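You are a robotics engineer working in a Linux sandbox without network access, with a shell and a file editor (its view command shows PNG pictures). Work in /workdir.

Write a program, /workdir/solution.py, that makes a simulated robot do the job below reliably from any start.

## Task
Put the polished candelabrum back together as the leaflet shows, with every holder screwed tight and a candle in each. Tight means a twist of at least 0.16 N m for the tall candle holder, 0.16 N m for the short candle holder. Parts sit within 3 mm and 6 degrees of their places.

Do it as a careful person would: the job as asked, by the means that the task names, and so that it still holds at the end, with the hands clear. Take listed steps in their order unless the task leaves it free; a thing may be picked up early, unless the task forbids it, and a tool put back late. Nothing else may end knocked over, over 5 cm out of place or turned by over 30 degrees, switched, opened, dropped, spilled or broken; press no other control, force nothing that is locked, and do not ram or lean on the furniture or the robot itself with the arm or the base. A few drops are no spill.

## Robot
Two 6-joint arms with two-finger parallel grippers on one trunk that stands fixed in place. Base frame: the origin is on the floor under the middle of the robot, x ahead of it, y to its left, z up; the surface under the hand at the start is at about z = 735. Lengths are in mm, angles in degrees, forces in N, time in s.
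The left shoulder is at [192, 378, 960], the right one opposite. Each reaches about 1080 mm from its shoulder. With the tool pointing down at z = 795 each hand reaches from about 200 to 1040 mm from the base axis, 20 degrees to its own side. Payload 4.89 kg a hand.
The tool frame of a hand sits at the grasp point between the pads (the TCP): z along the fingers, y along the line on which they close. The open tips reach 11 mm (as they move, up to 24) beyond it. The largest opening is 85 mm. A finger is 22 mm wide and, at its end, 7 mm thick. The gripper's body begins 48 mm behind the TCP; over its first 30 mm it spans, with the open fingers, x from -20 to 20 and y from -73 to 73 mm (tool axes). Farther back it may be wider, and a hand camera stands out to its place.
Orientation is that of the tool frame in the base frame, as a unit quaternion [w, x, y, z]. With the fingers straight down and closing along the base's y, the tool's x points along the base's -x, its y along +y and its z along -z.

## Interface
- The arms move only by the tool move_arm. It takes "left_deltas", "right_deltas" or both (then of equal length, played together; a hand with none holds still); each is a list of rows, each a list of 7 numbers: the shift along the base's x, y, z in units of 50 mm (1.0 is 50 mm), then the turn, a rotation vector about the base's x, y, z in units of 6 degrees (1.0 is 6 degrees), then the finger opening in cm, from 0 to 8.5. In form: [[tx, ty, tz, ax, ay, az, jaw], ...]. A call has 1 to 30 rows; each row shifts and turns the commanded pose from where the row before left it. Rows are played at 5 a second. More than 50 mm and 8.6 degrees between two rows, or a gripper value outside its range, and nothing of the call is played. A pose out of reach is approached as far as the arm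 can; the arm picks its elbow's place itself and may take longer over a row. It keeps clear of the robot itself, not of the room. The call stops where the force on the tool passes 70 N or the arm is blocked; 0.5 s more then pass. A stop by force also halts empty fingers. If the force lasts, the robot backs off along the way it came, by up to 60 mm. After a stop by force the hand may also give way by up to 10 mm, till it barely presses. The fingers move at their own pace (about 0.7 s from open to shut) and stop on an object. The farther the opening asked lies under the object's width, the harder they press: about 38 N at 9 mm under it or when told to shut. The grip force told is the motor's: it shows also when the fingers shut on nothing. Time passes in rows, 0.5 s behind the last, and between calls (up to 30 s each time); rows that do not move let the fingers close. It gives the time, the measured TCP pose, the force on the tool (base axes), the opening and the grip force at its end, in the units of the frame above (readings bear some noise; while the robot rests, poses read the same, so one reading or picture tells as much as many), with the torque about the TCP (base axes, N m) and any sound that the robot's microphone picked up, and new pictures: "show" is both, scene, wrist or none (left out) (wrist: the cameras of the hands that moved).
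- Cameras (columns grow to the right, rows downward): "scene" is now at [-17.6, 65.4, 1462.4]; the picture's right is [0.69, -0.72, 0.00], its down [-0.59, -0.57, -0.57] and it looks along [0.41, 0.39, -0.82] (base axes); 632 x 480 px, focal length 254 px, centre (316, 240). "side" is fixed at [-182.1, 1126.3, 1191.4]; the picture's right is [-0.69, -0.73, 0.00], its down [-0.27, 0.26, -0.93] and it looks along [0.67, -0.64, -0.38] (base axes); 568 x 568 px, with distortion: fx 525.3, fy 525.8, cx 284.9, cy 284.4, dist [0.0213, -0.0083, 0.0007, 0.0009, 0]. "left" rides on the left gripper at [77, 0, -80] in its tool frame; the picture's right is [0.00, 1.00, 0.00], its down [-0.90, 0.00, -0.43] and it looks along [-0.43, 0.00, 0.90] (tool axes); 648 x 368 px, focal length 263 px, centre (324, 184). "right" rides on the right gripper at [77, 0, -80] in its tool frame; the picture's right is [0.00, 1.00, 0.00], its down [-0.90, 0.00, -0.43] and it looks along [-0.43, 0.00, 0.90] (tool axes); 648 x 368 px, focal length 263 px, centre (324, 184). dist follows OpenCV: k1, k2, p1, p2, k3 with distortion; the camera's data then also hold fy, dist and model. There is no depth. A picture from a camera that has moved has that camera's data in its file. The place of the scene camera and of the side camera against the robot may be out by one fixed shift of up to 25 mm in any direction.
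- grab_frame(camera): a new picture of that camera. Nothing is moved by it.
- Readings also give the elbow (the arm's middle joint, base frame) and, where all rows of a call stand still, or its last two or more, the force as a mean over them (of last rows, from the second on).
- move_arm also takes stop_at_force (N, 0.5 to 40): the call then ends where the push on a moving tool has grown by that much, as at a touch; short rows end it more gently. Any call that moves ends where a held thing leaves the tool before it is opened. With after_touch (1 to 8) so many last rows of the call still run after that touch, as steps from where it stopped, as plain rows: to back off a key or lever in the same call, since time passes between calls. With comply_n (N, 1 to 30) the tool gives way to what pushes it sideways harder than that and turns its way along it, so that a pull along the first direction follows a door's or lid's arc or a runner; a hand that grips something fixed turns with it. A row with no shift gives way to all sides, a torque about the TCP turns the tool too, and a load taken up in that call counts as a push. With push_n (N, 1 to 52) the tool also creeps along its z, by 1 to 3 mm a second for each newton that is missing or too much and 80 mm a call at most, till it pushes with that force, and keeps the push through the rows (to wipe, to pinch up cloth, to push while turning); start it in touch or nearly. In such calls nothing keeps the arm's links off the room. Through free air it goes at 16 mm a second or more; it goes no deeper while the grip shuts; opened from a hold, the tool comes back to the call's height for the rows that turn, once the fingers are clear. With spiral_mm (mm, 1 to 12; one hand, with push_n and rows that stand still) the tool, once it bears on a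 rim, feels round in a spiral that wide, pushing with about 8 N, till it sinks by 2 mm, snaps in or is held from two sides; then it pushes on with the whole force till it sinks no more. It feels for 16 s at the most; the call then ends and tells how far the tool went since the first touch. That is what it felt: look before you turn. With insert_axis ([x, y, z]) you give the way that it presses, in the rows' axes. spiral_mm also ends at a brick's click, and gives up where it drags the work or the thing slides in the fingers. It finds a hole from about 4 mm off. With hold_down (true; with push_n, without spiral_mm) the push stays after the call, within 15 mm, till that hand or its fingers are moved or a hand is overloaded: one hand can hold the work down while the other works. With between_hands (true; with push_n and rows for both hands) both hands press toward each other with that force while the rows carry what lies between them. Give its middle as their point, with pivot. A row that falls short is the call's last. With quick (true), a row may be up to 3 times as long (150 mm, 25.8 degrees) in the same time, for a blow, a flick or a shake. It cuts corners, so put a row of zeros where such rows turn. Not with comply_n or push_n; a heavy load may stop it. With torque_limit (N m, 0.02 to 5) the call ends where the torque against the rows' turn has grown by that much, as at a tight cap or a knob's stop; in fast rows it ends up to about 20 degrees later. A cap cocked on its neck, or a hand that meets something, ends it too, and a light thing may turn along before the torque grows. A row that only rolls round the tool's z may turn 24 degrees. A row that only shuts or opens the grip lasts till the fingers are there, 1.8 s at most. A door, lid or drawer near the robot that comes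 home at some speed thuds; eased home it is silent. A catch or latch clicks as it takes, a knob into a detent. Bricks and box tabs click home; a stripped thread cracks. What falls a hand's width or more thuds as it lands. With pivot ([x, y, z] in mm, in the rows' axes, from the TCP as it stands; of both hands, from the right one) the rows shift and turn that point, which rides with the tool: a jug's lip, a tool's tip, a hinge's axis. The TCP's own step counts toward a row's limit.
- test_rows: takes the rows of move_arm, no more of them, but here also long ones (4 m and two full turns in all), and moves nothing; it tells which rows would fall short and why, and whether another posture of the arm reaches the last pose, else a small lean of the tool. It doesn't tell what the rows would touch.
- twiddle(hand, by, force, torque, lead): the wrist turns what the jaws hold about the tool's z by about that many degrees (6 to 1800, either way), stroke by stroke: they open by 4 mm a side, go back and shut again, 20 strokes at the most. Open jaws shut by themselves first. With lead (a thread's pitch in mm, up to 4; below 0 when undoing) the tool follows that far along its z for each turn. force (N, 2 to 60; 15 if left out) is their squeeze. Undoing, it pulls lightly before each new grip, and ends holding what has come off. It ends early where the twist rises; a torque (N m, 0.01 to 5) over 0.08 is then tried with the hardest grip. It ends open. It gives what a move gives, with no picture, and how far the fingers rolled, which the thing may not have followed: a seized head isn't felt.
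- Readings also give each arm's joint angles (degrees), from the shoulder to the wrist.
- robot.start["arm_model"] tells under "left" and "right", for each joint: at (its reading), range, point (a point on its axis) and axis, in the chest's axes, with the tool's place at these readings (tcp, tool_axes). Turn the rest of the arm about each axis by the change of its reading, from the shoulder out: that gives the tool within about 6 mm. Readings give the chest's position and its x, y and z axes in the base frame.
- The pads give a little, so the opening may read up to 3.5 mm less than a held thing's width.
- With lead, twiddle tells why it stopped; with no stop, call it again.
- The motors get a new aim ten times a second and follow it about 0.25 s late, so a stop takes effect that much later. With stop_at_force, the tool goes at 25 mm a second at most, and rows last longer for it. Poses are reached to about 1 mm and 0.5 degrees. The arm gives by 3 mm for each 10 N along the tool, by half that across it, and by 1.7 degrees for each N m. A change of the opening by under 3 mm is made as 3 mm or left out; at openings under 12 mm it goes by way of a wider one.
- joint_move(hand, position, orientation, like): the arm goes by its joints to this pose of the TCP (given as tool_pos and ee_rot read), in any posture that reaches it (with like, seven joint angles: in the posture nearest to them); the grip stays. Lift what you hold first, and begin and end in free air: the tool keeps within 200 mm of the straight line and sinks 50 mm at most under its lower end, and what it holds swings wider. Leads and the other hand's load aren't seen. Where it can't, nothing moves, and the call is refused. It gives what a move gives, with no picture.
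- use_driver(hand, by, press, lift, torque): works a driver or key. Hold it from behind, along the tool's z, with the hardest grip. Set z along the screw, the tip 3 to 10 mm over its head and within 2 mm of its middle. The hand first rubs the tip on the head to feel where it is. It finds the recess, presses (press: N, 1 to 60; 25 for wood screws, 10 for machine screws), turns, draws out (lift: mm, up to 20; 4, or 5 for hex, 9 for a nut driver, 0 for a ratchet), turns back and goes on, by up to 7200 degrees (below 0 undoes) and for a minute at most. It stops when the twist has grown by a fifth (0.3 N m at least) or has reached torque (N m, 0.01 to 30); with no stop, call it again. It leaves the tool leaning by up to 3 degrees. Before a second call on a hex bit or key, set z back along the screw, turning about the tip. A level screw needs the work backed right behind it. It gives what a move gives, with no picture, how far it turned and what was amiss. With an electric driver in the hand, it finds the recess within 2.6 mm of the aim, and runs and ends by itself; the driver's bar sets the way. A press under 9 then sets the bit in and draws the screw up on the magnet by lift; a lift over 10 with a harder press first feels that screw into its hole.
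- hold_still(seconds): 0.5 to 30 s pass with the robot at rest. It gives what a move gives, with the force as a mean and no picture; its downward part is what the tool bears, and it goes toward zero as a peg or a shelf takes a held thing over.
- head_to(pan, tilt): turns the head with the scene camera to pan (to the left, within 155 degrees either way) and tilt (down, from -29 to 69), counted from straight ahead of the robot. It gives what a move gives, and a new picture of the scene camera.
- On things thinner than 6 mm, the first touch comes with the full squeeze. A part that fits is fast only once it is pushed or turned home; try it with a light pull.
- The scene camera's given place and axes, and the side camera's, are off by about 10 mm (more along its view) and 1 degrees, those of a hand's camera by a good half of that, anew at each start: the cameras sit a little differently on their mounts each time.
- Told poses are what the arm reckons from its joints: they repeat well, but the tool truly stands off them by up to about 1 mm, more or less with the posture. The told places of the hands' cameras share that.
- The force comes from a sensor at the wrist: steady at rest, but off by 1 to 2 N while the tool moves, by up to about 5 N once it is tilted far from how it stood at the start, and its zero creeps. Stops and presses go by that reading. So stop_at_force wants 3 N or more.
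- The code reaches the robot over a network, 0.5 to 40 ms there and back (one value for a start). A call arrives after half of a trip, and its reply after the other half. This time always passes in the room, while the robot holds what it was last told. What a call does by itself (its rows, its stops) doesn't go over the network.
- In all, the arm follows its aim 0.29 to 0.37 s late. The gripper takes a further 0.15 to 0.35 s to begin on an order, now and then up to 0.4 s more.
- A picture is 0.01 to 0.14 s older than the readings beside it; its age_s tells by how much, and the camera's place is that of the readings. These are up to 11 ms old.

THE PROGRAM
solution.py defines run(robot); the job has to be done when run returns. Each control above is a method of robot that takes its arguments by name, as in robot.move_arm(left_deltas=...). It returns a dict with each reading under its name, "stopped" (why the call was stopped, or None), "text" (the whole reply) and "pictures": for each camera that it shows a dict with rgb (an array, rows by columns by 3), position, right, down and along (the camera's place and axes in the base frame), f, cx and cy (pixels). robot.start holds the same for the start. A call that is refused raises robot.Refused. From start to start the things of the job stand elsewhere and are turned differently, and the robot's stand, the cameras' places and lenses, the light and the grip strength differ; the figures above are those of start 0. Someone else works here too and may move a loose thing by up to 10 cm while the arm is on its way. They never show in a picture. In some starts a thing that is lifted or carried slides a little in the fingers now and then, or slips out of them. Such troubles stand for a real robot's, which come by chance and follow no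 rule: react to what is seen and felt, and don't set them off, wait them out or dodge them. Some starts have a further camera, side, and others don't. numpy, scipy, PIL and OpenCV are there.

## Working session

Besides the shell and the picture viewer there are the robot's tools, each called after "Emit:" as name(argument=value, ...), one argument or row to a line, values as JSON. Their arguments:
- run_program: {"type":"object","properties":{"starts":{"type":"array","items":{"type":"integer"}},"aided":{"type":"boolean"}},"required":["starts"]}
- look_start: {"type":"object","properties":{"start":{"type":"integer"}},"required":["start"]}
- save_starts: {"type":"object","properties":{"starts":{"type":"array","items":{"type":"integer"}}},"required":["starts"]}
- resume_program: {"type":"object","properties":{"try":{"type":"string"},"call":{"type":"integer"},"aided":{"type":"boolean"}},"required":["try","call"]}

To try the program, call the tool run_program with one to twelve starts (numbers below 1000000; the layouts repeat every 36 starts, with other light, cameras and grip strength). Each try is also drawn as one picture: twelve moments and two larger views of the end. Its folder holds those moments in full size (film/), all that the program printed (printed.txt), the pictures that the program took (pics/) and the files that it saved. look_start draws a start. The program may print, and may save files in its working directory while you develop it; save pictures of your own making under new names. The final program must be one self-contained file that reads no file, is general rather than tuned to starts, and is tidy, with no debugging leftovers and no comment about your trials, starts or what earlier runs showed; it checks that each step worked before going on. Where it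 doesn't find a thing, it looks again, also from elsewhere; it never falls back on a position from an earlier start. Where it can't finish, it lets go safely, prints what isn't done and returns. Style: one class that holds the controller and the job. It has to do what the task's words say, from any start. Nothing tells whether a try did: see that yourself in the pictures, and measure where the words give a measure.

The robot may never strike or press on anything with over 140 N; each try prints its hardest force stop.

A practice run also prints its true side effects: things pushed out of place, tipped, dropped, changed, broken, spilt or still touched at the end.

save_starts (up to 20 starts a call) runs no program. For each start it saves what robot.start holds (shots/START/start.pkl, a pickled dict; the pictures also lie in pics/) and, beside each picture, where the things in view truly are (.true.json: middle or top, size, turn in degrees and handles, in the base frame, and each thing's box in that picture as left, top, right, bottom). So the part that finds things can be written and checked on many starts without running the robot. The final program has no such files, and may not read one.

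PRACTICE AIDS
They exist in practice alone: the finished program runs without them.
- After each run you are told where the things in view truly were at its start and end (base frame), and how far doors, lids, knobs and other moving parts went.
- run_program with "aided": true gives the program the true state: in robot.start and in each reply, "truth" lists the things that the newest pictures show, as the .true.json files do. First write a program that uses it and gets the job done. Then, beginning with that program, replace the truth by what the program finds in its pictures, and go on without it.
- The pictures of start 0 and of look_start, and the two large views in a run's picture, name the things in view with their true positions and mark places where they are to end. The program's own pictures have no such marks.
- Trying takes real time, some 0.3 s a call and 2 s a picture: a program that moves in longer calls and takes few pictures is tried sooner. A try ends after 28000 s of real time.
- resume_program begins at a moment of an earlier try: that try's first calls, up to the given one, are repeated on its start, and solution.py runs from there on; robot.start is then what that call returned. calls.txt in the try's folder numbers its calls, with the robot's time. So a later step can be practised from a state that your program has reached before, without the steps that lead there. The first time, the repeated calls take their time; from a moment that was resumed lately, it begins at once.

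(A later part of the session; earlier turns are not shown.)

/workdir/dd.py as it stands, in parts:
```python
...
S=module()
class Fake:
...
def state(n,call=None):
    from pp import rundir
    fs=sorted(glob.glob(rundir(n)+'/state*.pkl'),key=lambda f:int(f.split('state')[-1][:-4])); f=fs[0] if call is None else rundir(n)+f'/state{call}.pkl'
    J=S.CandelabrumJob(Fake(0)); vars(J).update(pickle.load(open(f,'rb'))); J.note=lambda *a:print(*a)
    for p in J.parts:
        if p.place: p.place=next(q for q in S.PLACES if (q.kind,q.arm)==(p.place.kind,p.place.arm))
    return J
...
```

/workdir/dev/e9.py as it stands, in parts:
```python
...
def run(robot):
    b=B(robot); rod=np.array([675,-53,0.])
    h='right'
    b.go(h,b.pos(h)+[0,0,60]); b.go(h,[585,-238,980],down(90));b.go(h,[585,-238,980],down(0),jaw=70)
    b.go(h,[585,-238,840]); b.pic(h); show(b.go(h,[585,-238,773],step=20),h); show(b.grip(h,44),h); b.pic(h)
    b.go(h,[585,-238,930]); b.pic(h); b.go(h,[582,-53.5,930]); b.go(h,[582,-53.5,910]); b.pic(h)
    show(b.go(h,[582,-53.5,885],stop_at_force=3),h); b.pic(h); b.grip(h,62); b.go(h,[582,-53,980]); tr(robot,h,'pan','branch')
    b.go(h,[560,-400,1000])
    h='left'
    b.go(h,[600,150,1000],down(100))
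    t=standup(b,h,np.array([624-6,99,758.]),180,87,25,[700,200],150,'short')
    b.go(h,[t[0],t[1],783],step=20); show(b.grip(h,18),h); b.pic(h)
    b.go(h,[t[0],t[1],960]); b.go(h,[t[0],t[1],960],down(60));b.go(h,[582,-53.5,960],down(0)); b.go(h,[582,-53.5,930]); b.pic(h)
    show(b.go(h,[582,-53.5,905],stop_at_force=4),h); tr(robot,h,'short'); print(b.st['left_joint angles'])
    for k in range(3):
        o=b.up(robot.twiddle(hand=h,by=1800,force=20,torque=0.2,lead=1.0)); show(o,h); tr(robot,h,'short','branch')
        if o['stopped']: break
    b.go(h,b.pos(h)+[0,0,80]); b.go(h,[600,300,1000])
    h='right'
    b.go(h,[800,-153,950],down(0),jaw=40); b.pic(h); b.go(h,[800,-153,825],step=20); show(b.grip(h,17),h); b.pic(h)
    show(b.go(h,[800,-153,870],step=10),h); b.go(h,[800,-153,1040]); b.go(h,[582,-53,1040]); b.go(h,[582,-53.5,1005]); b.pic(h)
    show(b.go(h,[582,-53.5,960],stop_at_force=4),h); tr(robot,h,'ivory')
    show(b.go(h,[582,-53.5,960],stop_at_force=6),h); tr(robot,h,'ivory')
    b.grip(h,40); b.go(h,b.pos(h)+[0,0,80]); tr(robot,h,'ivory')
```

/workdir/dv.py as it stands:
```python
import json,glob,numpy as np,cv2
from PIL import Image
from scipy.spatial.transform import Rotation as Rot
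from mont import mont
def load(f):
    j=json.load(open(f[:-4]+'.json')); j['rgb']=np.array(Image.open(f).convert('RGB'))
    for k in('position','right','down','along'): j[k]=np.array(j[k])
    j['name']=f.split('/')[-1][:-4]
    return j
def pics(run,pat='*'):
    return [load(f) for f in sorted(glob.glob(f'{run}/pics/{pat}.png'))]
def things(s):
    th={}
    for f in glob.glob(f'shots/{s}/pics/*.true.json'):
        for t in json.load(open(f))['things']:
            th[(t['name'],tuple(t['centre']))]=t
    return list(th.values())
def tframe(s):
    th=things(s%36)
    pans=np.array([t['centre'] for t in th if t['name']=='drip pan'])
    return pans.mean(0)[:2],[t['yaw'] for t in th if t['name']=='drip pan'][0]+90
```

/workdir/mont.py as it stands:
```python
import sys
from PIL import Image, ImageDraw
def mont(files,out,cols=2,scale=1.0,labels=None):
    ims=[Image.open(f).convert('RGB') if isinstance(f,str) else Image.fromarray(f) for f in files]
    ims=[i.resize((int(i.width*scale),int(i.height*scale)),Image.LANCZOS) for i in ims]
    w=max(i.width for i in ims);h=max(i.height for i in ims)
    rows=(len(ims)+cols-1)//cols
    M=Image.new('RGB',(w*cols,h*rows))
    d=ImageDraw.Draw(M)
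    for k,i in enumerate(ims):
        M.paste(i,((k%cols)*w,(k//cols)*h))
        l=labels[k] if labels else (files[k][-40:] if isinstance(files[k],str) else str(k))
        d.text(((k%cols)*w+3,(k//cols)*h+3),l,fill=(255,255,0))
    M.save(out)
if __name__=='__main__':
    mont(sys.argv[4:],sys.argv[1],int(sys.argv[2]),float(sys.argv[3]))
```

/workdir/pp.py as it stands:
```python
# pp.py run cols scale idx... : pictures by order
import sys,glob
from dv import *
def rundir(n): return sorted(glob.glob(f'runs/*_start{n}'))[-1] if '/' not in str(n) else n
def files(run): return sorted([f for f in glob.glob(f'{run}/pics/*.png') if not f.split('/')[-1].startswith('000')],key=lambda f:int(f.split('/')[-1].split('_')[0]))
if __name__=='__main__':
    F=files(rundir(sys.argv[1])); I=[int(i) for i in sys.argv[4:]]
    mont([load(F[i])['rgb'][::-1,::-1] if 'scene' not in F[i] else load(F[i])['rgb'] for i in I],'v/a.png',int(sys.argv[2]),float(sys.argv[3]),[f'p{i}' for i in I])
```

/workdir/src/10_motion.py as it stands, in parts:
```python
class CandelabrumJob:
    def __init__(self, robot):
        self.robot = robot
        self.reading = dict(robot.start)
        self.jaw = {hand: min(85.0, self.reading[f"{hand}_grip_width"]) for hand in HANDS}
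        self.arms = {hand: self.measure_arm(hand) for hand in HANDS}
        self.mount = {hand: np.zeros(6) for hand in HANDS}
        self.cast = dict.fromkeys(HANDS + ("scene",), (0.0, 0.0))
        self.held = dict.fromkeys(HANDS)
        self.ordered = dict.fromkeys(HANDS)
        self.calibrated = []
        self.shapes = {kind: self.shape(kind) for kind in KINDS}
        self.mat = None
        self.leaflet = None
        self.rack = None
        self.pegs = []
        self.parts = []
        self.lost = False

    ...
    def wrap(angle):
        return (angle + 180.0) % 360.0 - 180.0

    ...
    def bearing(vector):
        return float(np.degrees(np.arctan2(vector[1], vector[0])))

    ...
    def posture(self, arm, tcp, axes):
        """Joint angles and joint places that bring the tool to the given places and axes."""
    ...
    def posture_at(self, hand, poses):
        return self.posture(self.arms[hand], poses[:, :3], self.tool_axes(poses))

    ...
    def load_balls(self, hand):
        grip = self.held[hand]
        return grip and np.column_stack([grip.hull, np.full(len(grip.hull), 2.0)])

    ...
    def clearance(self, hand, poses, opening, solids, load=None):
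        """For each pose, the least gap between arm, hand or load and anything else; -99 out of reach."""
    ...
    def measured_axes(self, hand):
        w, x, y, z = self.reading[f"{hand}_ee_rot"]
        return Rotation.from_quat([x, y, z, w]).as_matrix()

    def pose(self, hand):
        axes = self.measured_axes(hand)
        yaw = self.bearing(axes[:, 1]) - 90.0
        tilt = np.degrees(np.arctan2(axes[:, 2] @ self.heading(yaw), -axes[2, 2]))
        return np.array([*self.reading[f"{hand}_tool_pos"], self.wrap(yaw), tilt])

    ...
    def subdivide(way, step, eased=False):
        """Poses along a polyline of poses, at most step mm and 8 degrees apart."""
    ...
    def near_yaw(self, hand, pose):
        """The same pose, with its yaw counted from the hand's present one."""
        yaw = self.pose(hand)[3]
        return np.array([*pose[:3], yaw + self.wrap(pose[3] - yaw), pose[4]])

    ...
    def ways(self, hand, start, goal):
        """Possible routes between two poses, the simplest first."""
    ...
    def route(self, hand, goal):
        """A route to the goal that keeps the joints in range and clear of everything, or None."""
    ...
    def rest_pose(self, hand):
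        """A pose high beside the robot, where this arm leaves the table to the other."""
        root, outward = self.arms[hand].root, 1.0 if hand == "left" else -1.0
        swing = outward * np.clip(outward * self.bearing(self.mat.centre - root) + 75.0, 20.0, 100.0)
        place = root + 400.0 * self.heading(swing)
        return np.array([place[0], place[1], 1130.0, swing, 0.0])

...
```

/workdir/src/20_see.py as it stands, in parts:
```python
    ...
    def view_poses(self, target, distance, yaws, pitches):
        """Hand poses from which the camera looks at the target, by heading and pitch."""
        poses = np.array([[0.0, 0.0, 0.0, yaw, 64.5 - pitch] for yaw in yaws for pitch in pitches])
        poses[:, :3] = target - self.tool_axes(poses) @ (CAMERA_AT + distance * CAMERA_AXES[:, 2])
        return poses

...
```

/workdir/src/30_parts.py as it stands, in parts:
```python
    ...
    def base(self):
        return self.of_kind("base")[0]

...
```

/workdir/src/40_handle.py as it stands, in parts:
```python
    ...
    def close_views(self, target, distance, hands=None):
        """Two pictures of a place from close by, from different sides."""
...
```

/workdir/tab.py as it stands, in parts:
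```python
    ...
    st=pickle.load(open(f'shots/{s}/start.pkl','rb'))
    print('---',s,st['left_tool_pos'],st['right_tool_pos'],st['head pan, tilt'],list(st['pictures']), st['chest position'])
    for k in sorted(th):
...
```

```bash
cd /workdir; grep -v "still\|exact" runs/025_start1/log.txt | cut -c1-230 | awk 'NR<12 || /TROUBLE|STOPPED|HEARD|search|=====|locate|stock|touch|pick/' | head -80; echo; cat runs/025_start17/log.txt | tail -22 | cut -c1-200; echo; tail -32 runs/025_start22/log.txt | cut -c1-200
```

```text
[0 #1 p0] scene mat [780.  21.   0.] -45.0 0.43
[7 #4 p1] scene mat [780.  21.   0.] -45.0 0.42
[24 #14 p6] mount [-3.35 -0.89 10.18  0.63 -0.11 -0.32] pairs 9 n 366 res 0.14
[44 #25 p11] mount [ 3.28  3.03 -1.56 -0.05  0.59 -0.18] pairs 10 n 375 res 0.08
[74 #40 p18] mount [-3.48 -0.88 10.22  0.63 -0.08 -0.32] pairs 15 n 544 res 0.14
[74 #40 p18] mount [ 3.5   2.92 -2.27 -0.07  0.55 -0.25] pairs 24 n 792 res 0.14
[89 #45 p20] stock missing [] base [-24   0 814] t0 8728 | candle [ 100 -220  793] t0 948 | candle [ 100 -280  793] t0 910 | candle [ 101 -341  793] t0 788 | candle [ 100 -160  793] t0 718 | candle [ 100 -100  793] t0 671 | pan [-
[89 #45 p20] ===== column None
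[109 #49 p22] inspect None column [ -10. -111.  772.]
[109 #49 p22] search 35.0 ['column']
[131 #64 p29] stock missing ['candle'] base [-24   0 814] t0 8728 | candle [  95 -318  754] t90 1230 | candle [ 100 -100  793] t0 970 | candle [ 100 -160  793] t0 842 | candle [ 101 -221  793] t0 580 | pan [-114 -271  758] t0 2041
[166 #73 p33] locate right [-0.8  1.9  0. ] 0.0 0.83
[176 #79 p34] pick column right [ 0. 30.] bite 12.0 open 58.0 cost 24 w 41.2 36.4 [-0.8 -0.6 -0.4]
[190 #84 p35]   touch True left [ 0.3  0.3 -0.6] [-0.9, 1.2, 2.1] 40.0
[193 #87 p36] ===== collar None
[204 #91 p38] TROUBLE no clear way for the right hand
    assemble>fit>locate>close_views>look>look_from>rest>travel
[204 #91 p38] ===== collar None
[220 #99 p42] locate right [-8.2 -8.1  0. ] -3.5 0.63
[232 #105 p43] pick collar right [315.   0.] bite 8.5 open 52.3 cost 20 w 34.8 33.7 [-0.1  0.   0.1]
[246 #110 p44]   touch True left [ 0.  -0.2 -0.7] [-0.1, -0.2, 1.8] 34.8
[250 #113 p45] ===== branch None
[277 #124 p48] pick tall holder left [282.  30.] bite 8.5 open 48.5 cost 34 w 29.6 30.6 [-0.1 -0.  -0.2]
[319 #141 p52] locate left [ 0.3 -0.7  0. ] -2.2 0.75
[332 #147 p53] pick branch left [315.  30.] bite 6.0 open 52.5 cost 53 w 37.6 37.1 [-0.1 -0.2  0.3]
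[343 #152 p54]   touch True left [17.5 -0.9  0.1] [-0.3, -1.9, -3.3] 35.6
[356 #154 p54]   touch True left [2.7 0.  0. ] [-0.3, -0.6, -2.6] 35.6
[359 #157 p55] ===== tall holder None
[392 #170 p61] locate right [-0.1  1.6  0. ] 0.0 0.58
[403 #176 p62] pick tall holder right [0. 0.] bite 12.0 open 48.5 cost 0 w 29.1 37.0 [ 0.3  0.2 -0.2]
[414 #181 p63]   touch True left [ 4.2  0.5 -0.6] [-1.0, -2.2, -0.7] 29.1
[533 #190 p64] ===== pan 0
[571 #201 p68] locate right [-0.7 -1.3  0. ] 0.0 0.76
[584 #207 p69] pick pan right [345.  15.] bite 12.0 open 67.7 cost 13 w 49.6 33.3 [-0.4 -0.2  0.4]
[596 #212 p70]   touch True left [-0.2 -0.   0.1] [-0.7, 0.9, 1.4] 49.6
[599 #215 p71] ===== pan 1
[619 #223 p75] locate right [1.6 0.8 0. ] 0.0 0.63
[629 #229 p76] pick pan right [0. 0.] bite 12.0 open 67.7 cost 0 w 48.0 35.5 [ 0.  -0.2 -0.1]
[638 #234 p77]   touch True left [-0.3 -0.4  0.1] [-0.2, 0.5, 1.2] 48.0
[642 #237 p78] ===== pan 2
[659 #245 p82] locate right [-1.1  1.3  0. ] 0.0 0.52
[669 #251 p83] pick pan right [345.   0.] bite 12.0 open 67.7 cost 0 w 49.6 31.4 [-0.3  0.1  0.6]
[678 #256 p84]   touch True left [-0.2 -0.1  0.4] [-0.6, 0.2, 1.0] 49.6
[682 #259 p85] ===== pan 3
[703 #267 p89] locate right [-1.  -0.6  0. ] 0.0 0.62
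[714 #273 p90] pick pan right [0. 0.] bite 12.0 open 67.7 cost 0 w 48.0 36.7 [-0.5 -0.1  0.3]
STOPPED #276 stopped in row 18 (right hand): the held thing left the tool; the commanded pose is now the measured one
[722 #276 p90] TROUBLE the right hand was stopped on its way
[722 #276 p90] ===== pan 3
[723 #277 p90] search 35.0 ['pan', 'candle']
[745 #292 p97] stock missing ['candle'] base [-27 -11 814] t0 8728 | short  [-116  189  762] t0 1017 | candle [  97 -130  754] t90 1268 | candle [  94 -319  754] t90 1229 | candle [  97 -219  754] t90 551 | pan [  -7 -161  748] t0
HEARD #296 ['heard: thud, thud']
[767 #296 p98] TROUBLE the right hand fell short
[767 #296 p98] ===== pan 3
[772 #297 p98] TROUBLE the right hand fell short
[772 #297 p98] ===== pan 3
[782 #300 p99] TROUBLE the right hand fell short
[782 #300 p99] ===== pan 3
[796 #304 p101] search 35.0 ['pan', 'candle']
[807 #305 p101] TROUBLE the right hand fell short
    assemble>fit>choose>search>overview>look>look_from>rest>travel

         ~~~~~~~~~~~~^^
  File "solution.py", line 1603, in assemble
    self.take_stock(self.survey())
                    ~~~~~~~~~~~^^
  File "solution.py", line 787, in survey
    views = [view for hand in HANDS for view in self.calibrate(hand)]
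                                                ~~~~~~~~~~~~~~^^^^^^
  File "solution.py", line 749, in calibrate
    views += filter(None, [self.look([hand], target, distance, ahead + turn, pitch)])
                           ~~~~~~~~~^^^^^^^^^^^^^^^^^^^^^^^^^^^^^^^^^^^^^^^^^^^^^^^
  File "solution.py", line 733, in look
    view = self.look_from(hand, poses, costs + 10.0 * self.obstruction(poses, target))
  File "solution.py", line 703, in look_from
    self.rest(self.other(hand))
    ~~~~~~~~~^^^^^^^^^^^^^^^^^^
  File "solution.py", line 490, in rest
    self.travel(hand, goal)
    ~~~~~~~~~~~^^^^^^^^^^^^
  File "solution.py", line 474, in travel
    raise RuntimeError(f"no clear way for the {hand} hand")
RuntimeError: no clear way for the left hand


[843 #334 p95] locate left [ 1.  -2.8  0. ] 0.0 0.59
[849 #337 p96]   still short holder 0.94 0.88
[849 #337 p96] exact short holder [-117.  264.  762.] t 0 y 0 d [-0.2 -0.3  0. ] g 0 0 m 0.0 err [0.5 0.7 0. ] t0
[854 #340 p96] pick short holder left [0. 0.] bite 8.5 open 48.5 cost 10 w 30.4 21.2 [0.4 0.4 0. ]
[863 #344 p97] hover left [0. 0.] foot [ 0.4 -0.  42.2] snap [ 0.7  0.1 -0. ] 0.28 err [1.1 0.8 0.4] t0
[865 #345 p97]   touch True left [ 3.9 -0.1 -0.4] [-0.4, -0.6, 0.0] 30.4
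[868 #347 p97]   pull 3.7 0.0
[933 #348 p97]   twiddle None 950.0 dz -1.2 45.2
[982 #349 p97]   twiddle the twist at the wrist rose to the torque asked for 407.0 dz 0.0 45.5
[985 #351 p97]   twist 0.01 0.21 [-0.2 -0.2 -0.1 -1.2 -0.2]
[988 #353 p97] placed short holder [ 67.  -4. 893.] t 0 y 0 d [0. 0. 0.] g 0 0 m 0.0 err [  1.1   0.4 -35. ] t0
[988 #354 p98]   sits 1 match 0.97 rim [-0.6  0.3  0. ] 0.0 0.4
[988 #354 p98] ===== short holder 1
[1000 #359 p100] inspect short holder [ -76. -359.  762.] t 0 y 0 d [-1.4  0.   0. ] g 819 1029 m 0.84 no truth
[1000 #359 p100] TROUBLE there is no way to take the short holder
    assemble>fit>choose
[1000 #359 p100] ===== short holder 1
[1037 #363 p102] inspect short holder [ -76. -359.  762.] t 0 y 0 d [-0.3  0.3  0. ] g 792 1022 m 0.81 no truth
[1037 #363 p102] TROUBLE there is no way to take the short holder
    assemble>fit>choose
[1037 #363 p102] ===== short holder 1
[1074 #367 p104] inspect short holder [ -76. -359.  762.] t 0 y 0 d [0. 0. 0.] g 809 1034 m 0.83 no truth
[1074 #367 p104] TROUBLE there is no way to take the short holder
    assemble>fit>choose
[1074 #367 p104] ===== short holder 1
[1110 #371 p106] inspect short holder [ -75. -359.  762.] t 0 y 0 d [0.5 0.  0. ] g 803 1015 m 0.83 no truth
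[1110 #371 p106] TROUBLE there is no way to take the short holder
    assemble>fit>choose
[1110 #371 p106] ===== short holder 1
[1147 #375 p108] inspect short holder [ -76. -359.  762.] t 0 y 0 d [-0.2  0.   0. ] g 810 1018 m 0.83 no truth
[1147 #375 p108] TROUBLE there is no way to take the short holder
    assemble>fit>choose
```

View /workdir/runs/025_start1/film.png

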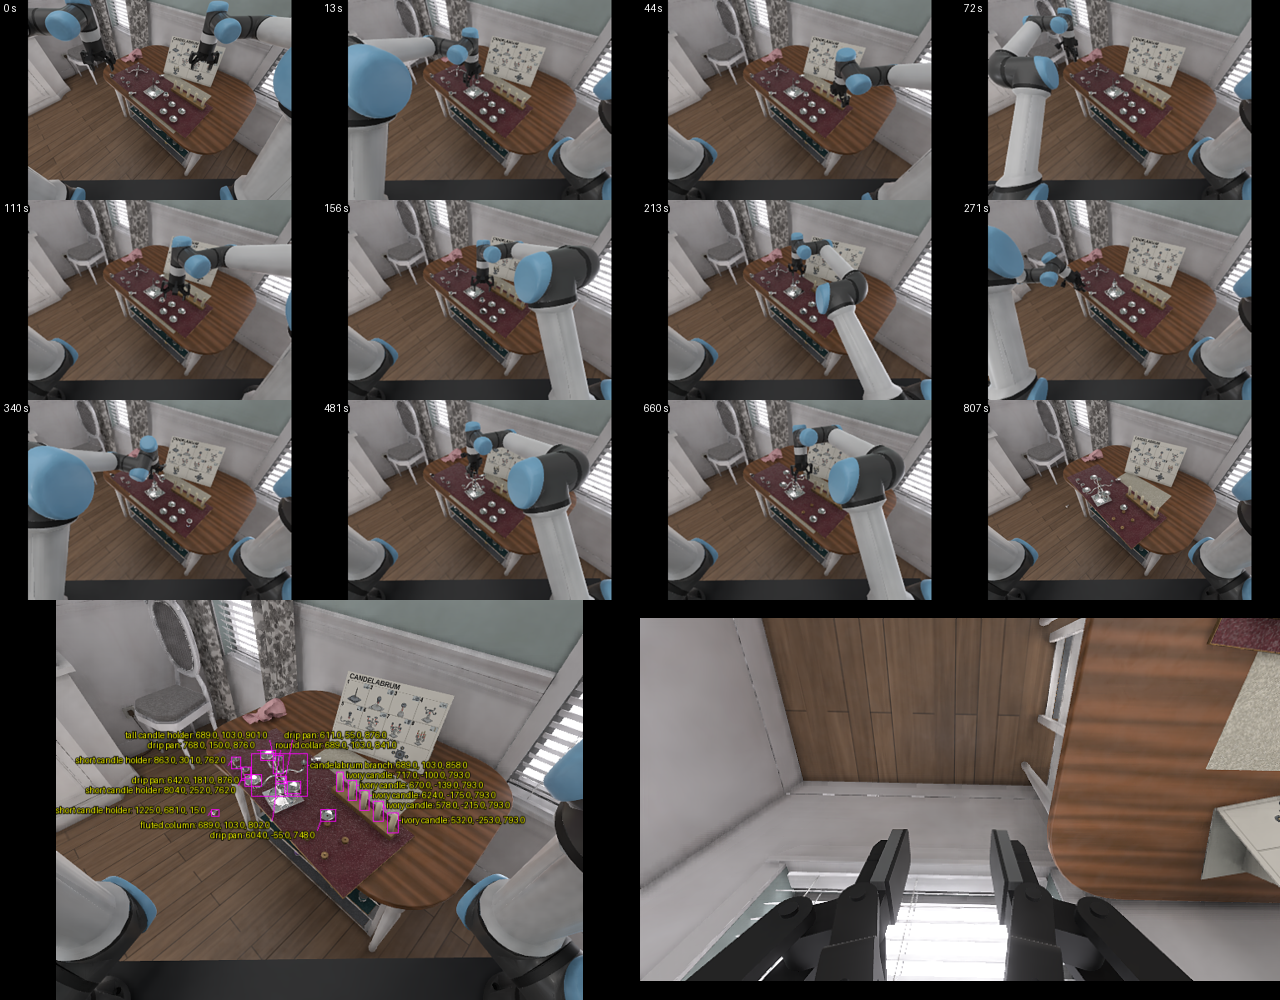

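```bash
cd /workdir && sed -n '9,42p' runs/025_start1/log.txt | cut -c1-700; echo ...; tail -32 runs/025_start1/log.txt | cut -c1-900; tail -32 runs/025_start1/calls.txt | tr '\n' ';'; ls runs/025_start1
```

```text
[109 #49 p22] inspect None column [ -10. -111.  772.]
[109 #49 p22] search 35.0 ['column']
[131 #64 p29] stock missing ['candle'] base [-24   0 814] t0 8728 | candle [  95 -318  754] t90 1230 | candle [ 100 -100  793] t0 970 | candle [ 100 -160  793] t0 842 | candle [ 101 -221  793] t0 580 | pan [-114 -271  758] t0 2041 | pan [-115 -186  758] t0 1984 | pan [ -30 -186  758] t0 1906 | pan [ -29 -271  758] t0 1464 | branch [ 44 275 767] t0 1588 | tall h [-119  192  769] t0 1197 | short  [-116  264  762] t0 1019 | column [ -68 -127  772] t0 786 | collar [ 68  54 753] t0 701 | short  [-158   96  758] t83 545 | short  [147  82 758] t86 477 | short  [-147  385  758] t73 372
[156 #69 p31] inspect column [ -68. -126.  772.] t 0 y 45 d [0.5 0.3 0. ] g 573 872 m 0.73 err [0. 0. 0.] t0
[166 #73 p33] locate right [-0.8  1.9  0. ] 0.0 0.83
[170 #76 p34]   still column 0.69 0.6
[170 #76 p34] exact column [ -68. -126.  772.] t 0 y 45 d [0. 0. 0.] g 0 0 m 0.0 err [0. 0. 0.] t0
[176 #79 p34] pick column right [ 0. 30.] bite 12.0 open 58.0 cost 24 w 41.2 36.4 [-0.8 -0.6 -0.4]
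[183 #83 p35] hover right [ 0. 30.] foot [19.6  0.  46.2] snap [ 0.2  0.2 -0. ] 0.67 err [ 0.   0.1 -0.1] t1
[190 #84 p35]   touch True left [ 0.3  0.3 -0.6] [-0.9, 1.2, 2.1] 40.0
[193 #86 p35] placed column [-26.   0. 802.] t 0 y 90 d [0. 0. 0.] g 0 0 m 0.0 no truth
[193 #87 p36]   sits 1 match 0.8 rim [ 0.3 -0.1  0. ] 0.0 0.4
[193 #87 p36] ===== collar None
[204 #91 p38] inspect collar [ 67.  55. 753.] t 0 y 45 d [0.  0.5 0. ] g 416 733 m 0.69 err [-0.4  0.4  0. ] t0
[204 #91 p38] TROUBLE no clear way for the right hand
    assemble>fit>locate>close_views>look>look_from>rest>travel
[204 #91 p38] ===== collar None
[213 #95 p40] inspect collar [ 68.  55. 753.] t 0 y 45 d [ 0.3 -0.3  0. ] g 411 730 m 0.68 err [-0.2  0.2  0. ] t0
[220 #99 p42] locate right [-8.2 -8.1  0. ] -3.5 0.63
[228 #102 p43]   still collar 0.72 0.59
[228 #102 p43] exact collar [ 68.  55. 753.] t 0 y 45 d [0.3 0.  0. ] g 0 0 m 0.0 err [0.1 0.2 0. ] t0
[232 #105 p43] pick collar right [315.   0.] bite 8.5 open 52.3 cost 20 w 34.8 33.7 [-0.1  0.   0.1]
[242 #109 p44] hover right [-30.   0.] foot [-0.1  0.  24.9] snap [-1.  -0.5 -0. ] 0.58 err [-0.3 -0.3 -0.2] t0
[246 #110 p44]   touch True left [ 0.  -0.2 -0.7] [-0.1, -0.2, 1.8] 34.8
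[250 #112 p44] placed collar [-26. -11. 841.] t 0 y 87 d [0. 0. 0.] g 0 0 m 0.0 no truth
[250 #113 p45]   sits 1 match 0.78 rim [-1. -1.  0.] 0.0 0.31
[250 #113 p45] ===== branch None
[264 #118 p47] inspect tall holder [-152.   92.  757.] t 87 y 147 d [ 1.4 -6.2 -0.5] g 732 721 m 0.67 err [-0.4 -1.   1.2] t83
[271 #121 p48]   still tall holder 0.38 0.32
[271 #121 p48] exact tall holder [-152.   92.  757.] t 87 y 147 d [0. 0. 0.] g 732 721 m 0.67 err [-0.4 -1.   1.2] t83
[277 #124 p48] pick tall holder left [282.  30.] bite 8.5 open 48.5 cost 34 w 29.6 30.6 [-0.1 -0.  -0.2]
[288 #129 p48] set down tall holder 0 [ -74. -359.  769.] [ 30. -57.] dz 0.3
[306 #136 p50] inspect branch [ 43. 274. 767.] t 0 y 45 d [-0.9  0.   0. ] g 2572 2572 m 0.62 err [-0.5 -0.7  0.8] t0 yaw -0.2
[319 #141 p52] locate left [ 0.3 -0.7  0. ] -2.2 0.75
...
[669 #251 p83] pick pan right [345.   0.] bite 12.0 open 67.7 cost 0 w 49.6 31.4 [-0.3  0.1  0.6]
[676 #255 p84] hover right [-15.   0.] foot [-0.3  0.  18.7] snap [-0.1  1.9  0. ] 0.47 err [-0.2 -0.2 -0.1] t2
[678 #256 p84]   touch True left [-0.2 -0.1  0.4] [-0.6, 0.2, 1.0] 49.6
[682 #258 p84] placed pan [ -36. -103.  876.] t 0 y 45 d [0. 0. 0.] g 0 0 m 0.0 err [  0.   -0.6 -39. ] t2
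[682 #259 p85]   sits 1 match 0.92 rim [-0.4  0.1  0. ] 0.0 0.68
[682 #259 p85] ===== pan 3
[688 #263 p87] inspect pan [-115. -271.  758.] t 0 y 45 d [-0.7  0.7  0. ] g 1800 2139 m 0.85 err [-1.   0.9  0. ] t0
[703 #267 p89] locate right [-1.  -0.6  0. ] 0.0 0.62
[709 #270 p90]   still pan 0.87 0.79
[709 #270 p90] exact pan [-115. -271.  758.] t 0 y 45 d [0.  0.3 0. ] g 0 0 m 0.0 err [-1.   1.2  0. ] t0
[714 #273 p90] pick pan right [0. 0.] bite 12.0 open 67.7 cost 0 w 48.0 36.7 [-0.5 -0.1  0.3]
STOPPED #276 stopped in row 18 (right hand): the held thing left the tool; the commanded pose is now the measured one
[722 #276 p90] TROUBLE the right hand was stopped on its way
    assemble>fit>travel
[722 #276 p90] ===== pan 3
[723 #277 p90] search 35.0 ['pan', 'candle']
[745 #292 p97]   still short holder 0.91 0.82
[745 #292 p97] stock missing ['candle'] base [-27 -11 814] t0 8728 | short  [-116  189  762] t0 1017 | candle [  97 -130  754] t90 1268 | candle [  94 -319  754] t90 1229 | candle [  97 -219  754] t90 551 | pan [  -7 -161  748] t0 1661 | short  [-116  264  762] t0 814 | short  [146  82 758] t87 383 | short  [-144  385  758] t73 360
HEARD #296 ['heard: thud, thud']
[767 #296 p98] TROUBLE the right hand fell short
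    assemble>fit>choose>inspect>close_views>look>look_from>travel
[767 #296 p98] ===== pan 3
[772 #297 p98] TROUBLE the right hand fell short
    assemble>fit>choose>inspect>close_views>look>look_from>travel
[772 #297 p98] ===== pan 3
[782 #300 p99] TROUBLE the right hand fell short
    assemble>fit>choose>inspect>close_views>look>look_from>travel
[782 #300 p99] ===== pan 3
[796 #304 p101] inspect None pan [  -7. -161.  748.]
[796 #304 p101] search 35.0 ['pan', 'candle']
[807 #305 p101] TROUBLE the right hand fell short
    assemble>fit>choose>search>overview>look>look_from>rest>travel
274 715.9 s move_arm;275 717.5 s move_arm;276 721.9 s move_arm;277 723.3 s move_arm;278 725.2 s move_arm;279 725.2 s grab_frame;280 727.7 s move_arm;281 727.7 s grab_frame;282 729.8 s move_arm;283 729.8 s grab_frame;284 731.4 s move_arm;285 731.5 s grab_frame;286 736.3 s move_arm;287 740.6 s move_arm;288 740.6 s grab_frame;289 742.9 s move_arm;290 742.9 s grab_frame;291 744.8 s move_arm;292 744.8 s grab_frame;293 753.3 s move_arm;294 758.0 s move_arm;295 758.0 s grab_frame;296 766.6 s move_arm;297 772.2 s move_arm;298 773.1 s move_arm;299 773.1 s grab_frame;300 781.5 s move_arm;301 787.1 s move_arm;302 787.1 s grab_frame;303 795.5 s move_arm;304 795.5 s grab_frame;305 806.6 s move_arm;calls.txt
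film
film.png
log.txt
pics
printed.txt
solution.py
state276.pkl
state296.pkl
state297.pkl
state300.pkl
state305.pkl
state91.pkl
survey.pkl
```

```bash
cd /workdir && python3 pp.py 1 3 0.66 21 33 36 37 38 39 90 91 93 95 97 98 99 100 101
```

```text
(no output)
```

View /workdir/v/a.png

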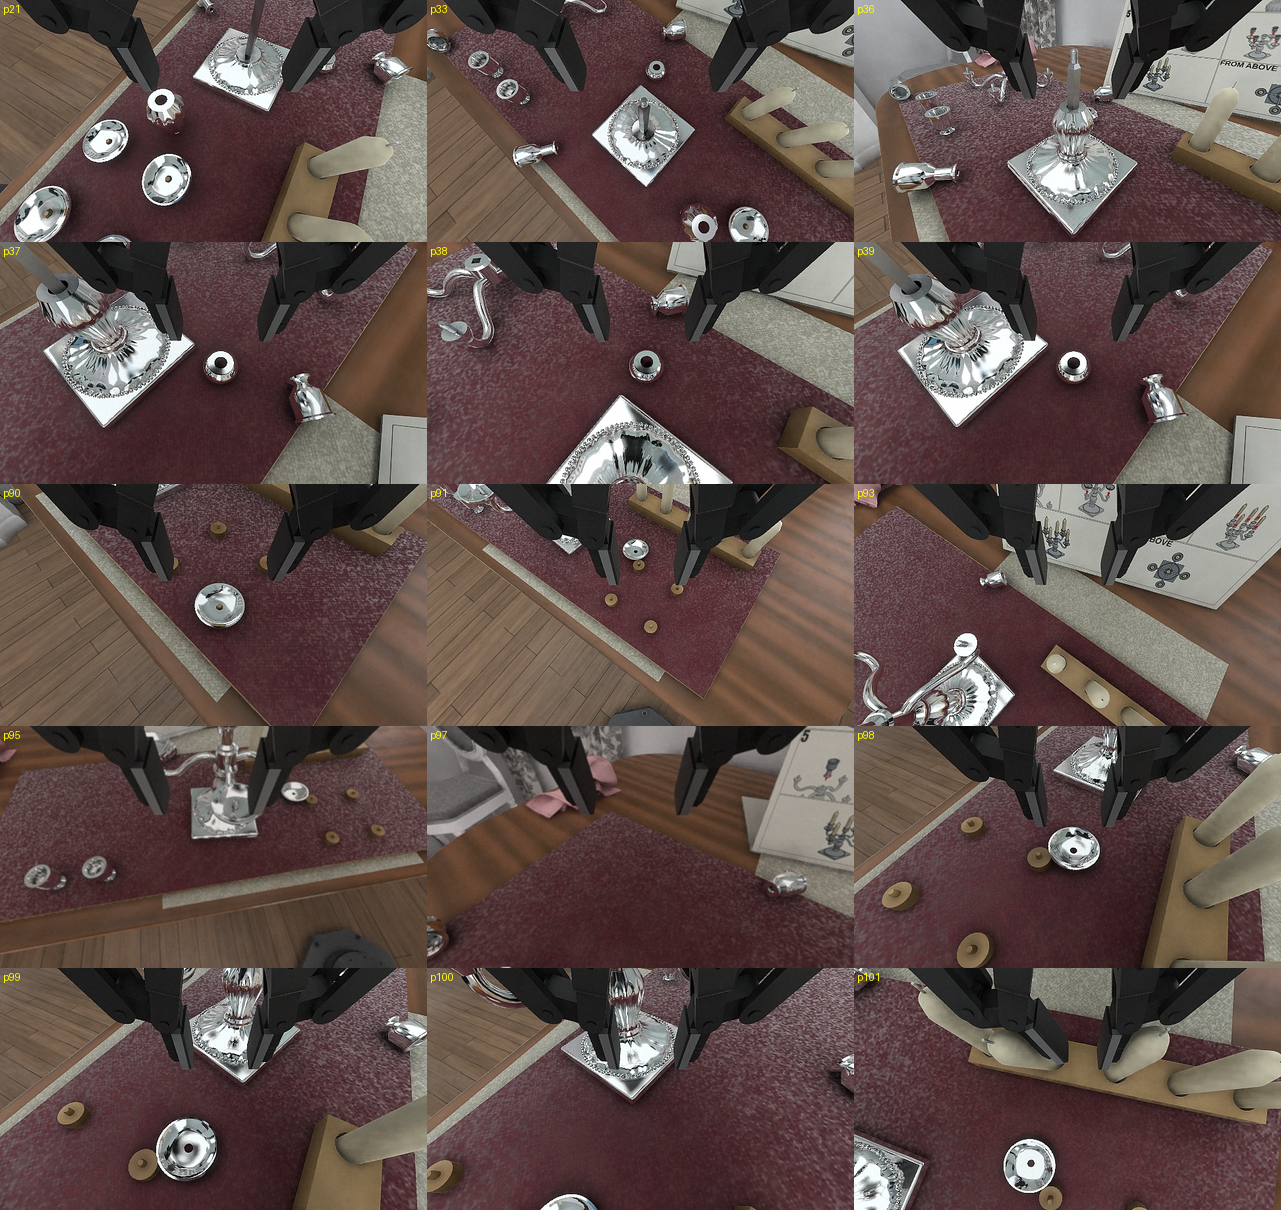

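```bash
cd /workdir && python3 pp.py 1 3 0.66 38 40 41 42 43 44 && cat > t23.py <<'E'
from dd import *
def why(J,hand,goal):
    start, goal = J.pose(hand), J.near_yaw(hand, goal)
    solids, load = J.solids(), J.load_balls(hand); opening = J.reading[f"{hand}_grip_width"]
    ends = J.clearance(hand, np.array([start, goal]), opening, solids, load)
    print('start',start,'goal',goal,'ends',ends,'joints',J.posture_at(hand,np.array([start,goal])).joints.round(),J.reading[hand+'_joint angles'],'limits',J.arms[hand].limits.ravel())
    roll = np.diff(J.posture_at(hand, np.array([start, goal])).joints[:, 5])[0]
    direct = J.posture_at(hand, J.subdivide([start, goal], 25.0)).joints[:, 5]
    goal[3] += 360.0 * np.round((roll - J.wrap(np.diff(direct)).sum()) / 360.0) * -J.arms[hand].senses[5]
    print('goal',goal)
    for i,way in enumerate(J.ways(hand,start,goal)):
        poses = J.subdivide([start] + way, 15.0); posture = J.posture_at(hand, poses)
        from_ends = [gap - 2.0 + 0.3 * np.linalg.norm(poses[:, :3] - end[:3], axis=1) for gap, end in zip(ends, (start, goal))]
        needed = np.minimum(np.minimum(*from_ends), 22.0); c=J.clearance(hand, poses, opening, solids, load)
        bad=np.flatnonzero(c<needed)
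        if len(way)<4 or i<6: print(len(way),'jump',np.abs(np.diff(posture.joints, axis=0)).max().round(),'slack',posture.slack[2:].min(0).round(),'bad',bad[:6],len(poses),c[bad[:6]].round(),needed[bad[:6]].round())
if __name__=='__main__':
    J=state('runs/025_start1',91); why(J,'right',J.rest_pose('right'))
    print(J.base().foot,J.pose('right')[:3]+J.measured_axes('right')@S.CAMERA_AT)
E
python3 t23.py
```

```text
start [868.6  -11.6  826.8   -7.91  -1.36] goal [ 344.25 -701.62 1130.    -44.73    0.  ] ends [29.93 60.  ] joints [[ 18.  74.  17.  90.  89.  26.]
 [-64. -16. 105.  90.  90. -20.]] [18.2, 74.4, 0.0, 16.1, 89.1, 89.6, 26.1] limits [-170.  170.  -95.  112.    2.  164.  -66.  273. -170.  170. -175.  175.]
goal [ 344.25 -701.62 1130.    -44.73    0.  ]
1 jump 9.0 slack [106.  46.  20. 156.  69. 149.] bad [ 7  8  9 10 11] 63 [15.  5.  8. 13. 20.] [22. 22. 22. 22. 22.]
3 jump 18.0 slack [106.  34. -12. 125.  69. 149.] bad [1 2 3 4 5 6] 81 [-99. -99. -99. -99. -99. -99.] [22. 22. 22. 22. 22. 22.]
4 jump 16.0 slack [106.  34. -12. 125.  69. 149.] bad [1 2 3 4 5 6] 82 [-99. -99. -99. -99. -99. -99.] [22. 22. 22. 22. 22. 22.]
4 jump 10.0 slack [106.  37.  -1. 151.  69. 149.] bad [1 2] 69 [-99. -99.] [22. 22.]
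4 jump 15.0 slack [106.  34. -12. 125.  69. 131.] bad [1 2 3 4 5 6] 88 [-99. -99. -99. -99. -99. -99.] [22. 22. 22. 22. 22. 22.]
4 jump 10.0 slack [106.  37.  -1. 150.  69. 131.] bad [1 2] 76 [-99. -99.] [22. 22.]
3 jump 12.0 slack [106.  34. -12. 124.  69. 149.] bad [1 2 3 4 5 6] 81 [-99. -99. -99. -99. -99. -99.] [22. 22. 22. 22. 22. 22.]
[758.48  16.41 743.  ] [794.28  -0.98 908.61]
```

View /workdir/v/a.png

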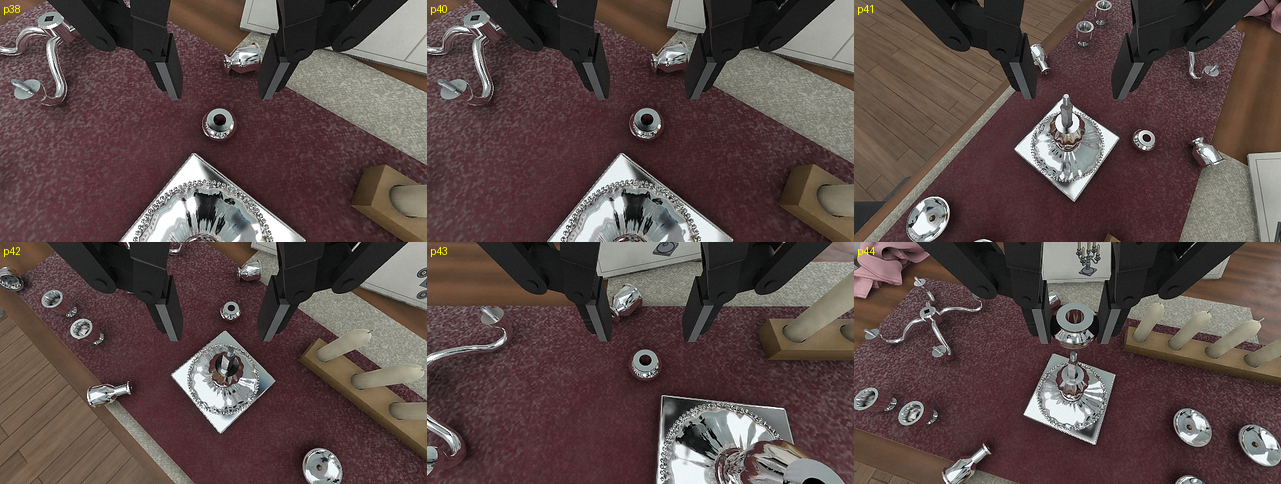

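```bash
cd /workdir && cat > t24.py <<'E'
from dd import *
J=state('runs/025_start1',91)
def travel(hand,goal,way=None):
    way=way or J.route(hand,goal); start=J.pose(hand)
    print('travel',hand,start,np.array(way))
    poses=J.subdivide([start]+way,45.,eased=True)
    print(np.column_stack([poses,J.clearance(hand,poses,J.reading[hand+'_grip_width'],J.solids()),J.posture_at(hand,poses).joints]).round())
    raise SystemExit
J.travel=travel
J.close_views(J.base().foot+60*S.UP,215.,['right'])
E
python3 t24.py; sed -n 94,100p runs/025_start1/calls.txt; python3 - <<'E'
import sys; sys.path.insert(0,'/workdir')
import os; os.chdir('/workdir')
from pp import *
F=files('runs/025_start1')
for i in (40,41,42): j=load(F[i]); print(F[i],j['position'],j['along'])
E
```

```text
travel right [868.6  -11.6  826.8   -7.91  -1.36] [[763.96  16.13 917.98  -2.99 -10.5 ]]
[[869. -12. 827.  -8.  -1.  30.  18.  74.  17.  90.  89.  26.]
 [859.  -9. 835.  -7.  -2.  34.  18.  72.  19.  90.  89.  26.]
 [840.  -4. 852.  -7.  -4.  48.  19.  69.  24.  89.  88.  25.]
 [816.   2. 872.  -5.  -6.  43.  20.  65.  27.  87.  87.  25.]
 [792.   9. 893.  -4.  -8.  26.  20.  62.  30.  85.  87.  24.]
 [773.  14. 910.  -3. -10.  25.  21.  60.  32.  83.  86.  24.]
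 [764.  16. 918.  -3. -10.  30.  21.  59.  32.  81.  86.  24.]]
94 212.6 s move_arm
95 212.6 s grab_frame
96 217.1 s move_arm
97 217.1 s grab_frame
98 220.4 s move_arm
99 220.4 s grab_frame
100 222.1 s move_arm
runs/025_start1/pics/119_right.png [ 7.949e+02 -4.000e-01  9.089e+02] [ 0.3986 -0.06   -0.9152]
runs/025_start1/pics/121_right.png [738.1 -68.7 999.6] [ 0.0902  0.4004 -0.9119]
runs/025_start1/pics/123_right.png [ 702.2   20.2 1010.6] [ 0.2555 -0.0178 -0.9666]
```

```bash
cd /workdir && cat > t24.py <<'E'
from dd import *
from t23 import why
J=state('runs/025_start1',91)
target=J.base().foot+60*S.UP
ahead=J.bearing(target-J.arms['right'].root)
goal=J.view_poses(target,215.,[ahead+45],[66])[0]
print(goal)
for d in ([0,0,0],[.6,.6,.3],[-.5,0,0],[0,.5,0],[0,0,.5]):
    J.reading['right_tool_pos']=list(np.array([868.6,-11.6,826.8])+d)
    way=J.route('right',goal); print(d,way and np.array(way).round())
    if way:
        poses=J.subdivide([J.pose('right')]+way,45.,eased=True); last=poses
print(np.column_stack([last,J.clearance('right',last,J.reading['right_grip_width'],J.solids()),J.posture_at('right',last).joints]).round())
E
python3 t24.py
```

```text
[755.65   4.17 917.43  77.01  -1.5 ]
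[0, 0, 0] None
[0.6, 0.6, 0.3] [[756.   4. 917.  77.  -2.]]
[-0.5, 0, 0] None
[0, 0.5, 0] None
[0, 0, 0.5] None
[[869. -11. 827.  -8.  -1. -99.  18.  74.  16.  89.  89.  26.]
 [865. -10. 830.  -5.  -1.  31.  18.  73.  18.  90.  89.  23.]
 [857.  -9. 837.   1.  -1.  35.  19.  70.  23.  92.  90.  18.]
 [847.  -8. 845.   8.  -1.  42.  19.  68.  27.  93.  90.  10.]
 [837.  -7. 852.  16.  -1.  40.  19.  65.  31.  95.  90.   3.]
 [827.  -5. 860.  23.  -1.  31.  20.  63.  34.  96.  90.  -4.]
 [817.  -4. 868.  31.  -1.  22.  20.  61.  37.  97.  90. -11.]
 [807.  -3. 876.  38.  -1.  10.  20.  59.  40.  97.  90. -18.]
 [797.  -1. 884.  46.  -1.  -2.  21.  57.  42.  98.  91. -25.]
 [788.  -0. 892.  53.  -1.  -6.  21.  55.  45.  99.  91. -32.]
 [778.   1. 900.  61.  -1.   3.  21.  53.  47.  99.  91. -39.]
 [768.   3. 908.  68.  -1.  13.  22.  52.  49. 100.  91. -46.]
 [760.   4. 914.  74.  -1.  24.  22.  50.  51. 100.  91. -52.]
 [756.   4. 917.  77.  -2.  29.  22.  50.  51. 100.  91. -55.]]
```

```bash
cd /workdir && cat runs/025_start17/log.txt | head -5; cat runs/025_start17/calls.txt | tr '\n' ';'; cat > t25.py <<'E'
from dd import *
from t23 import why
from pp import *
from scipy.spatial.transform import Rotation
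J=S.CandelabrumJob(Fake(17)); J.note=print
F=files('runs/025_start17'); 
for f in F: j=load(f); print(f,j['position'],j['along'])
E
python3 t25.py
```

```text
[0 #1 p0] scene mat [400. 276.   0.] 1.5 0.09
[7 #4 p1] scene mat [395. 459.   0.] 0.0 0.16
[26 #8 p3] Traceback (most recent call last):
  File "solution.py", line 1665, in run
    try: job.assemble()
1 0.1 s grab_frame;2 2.7 s move_arm;3 6.6 s move_arm;4 6.6 s grab_frame;5 23.3 s move_arm;6 23.3 s grab_frame;7 26.0 s move_arm;8 26.0 s grab_frame;runs/025_start17/pics/001_scene.png [  -9.9   59.1 1464.1] [ 0.46  0.36 -0.81]
runs/025_start17/pics/005_scene.png [  -9.9   59.1 1464.1] [ 0.46  0.36 -0.81]
runs/025_start17/pics/008_left.png [ 414.1  671.8 1032.4] [ 0.03  0.06 -1.  ]
runs/025_start17/pics/010_left.png [ 425.4  506.5 1000.9] [-0.11  0.27 -0.96]
```

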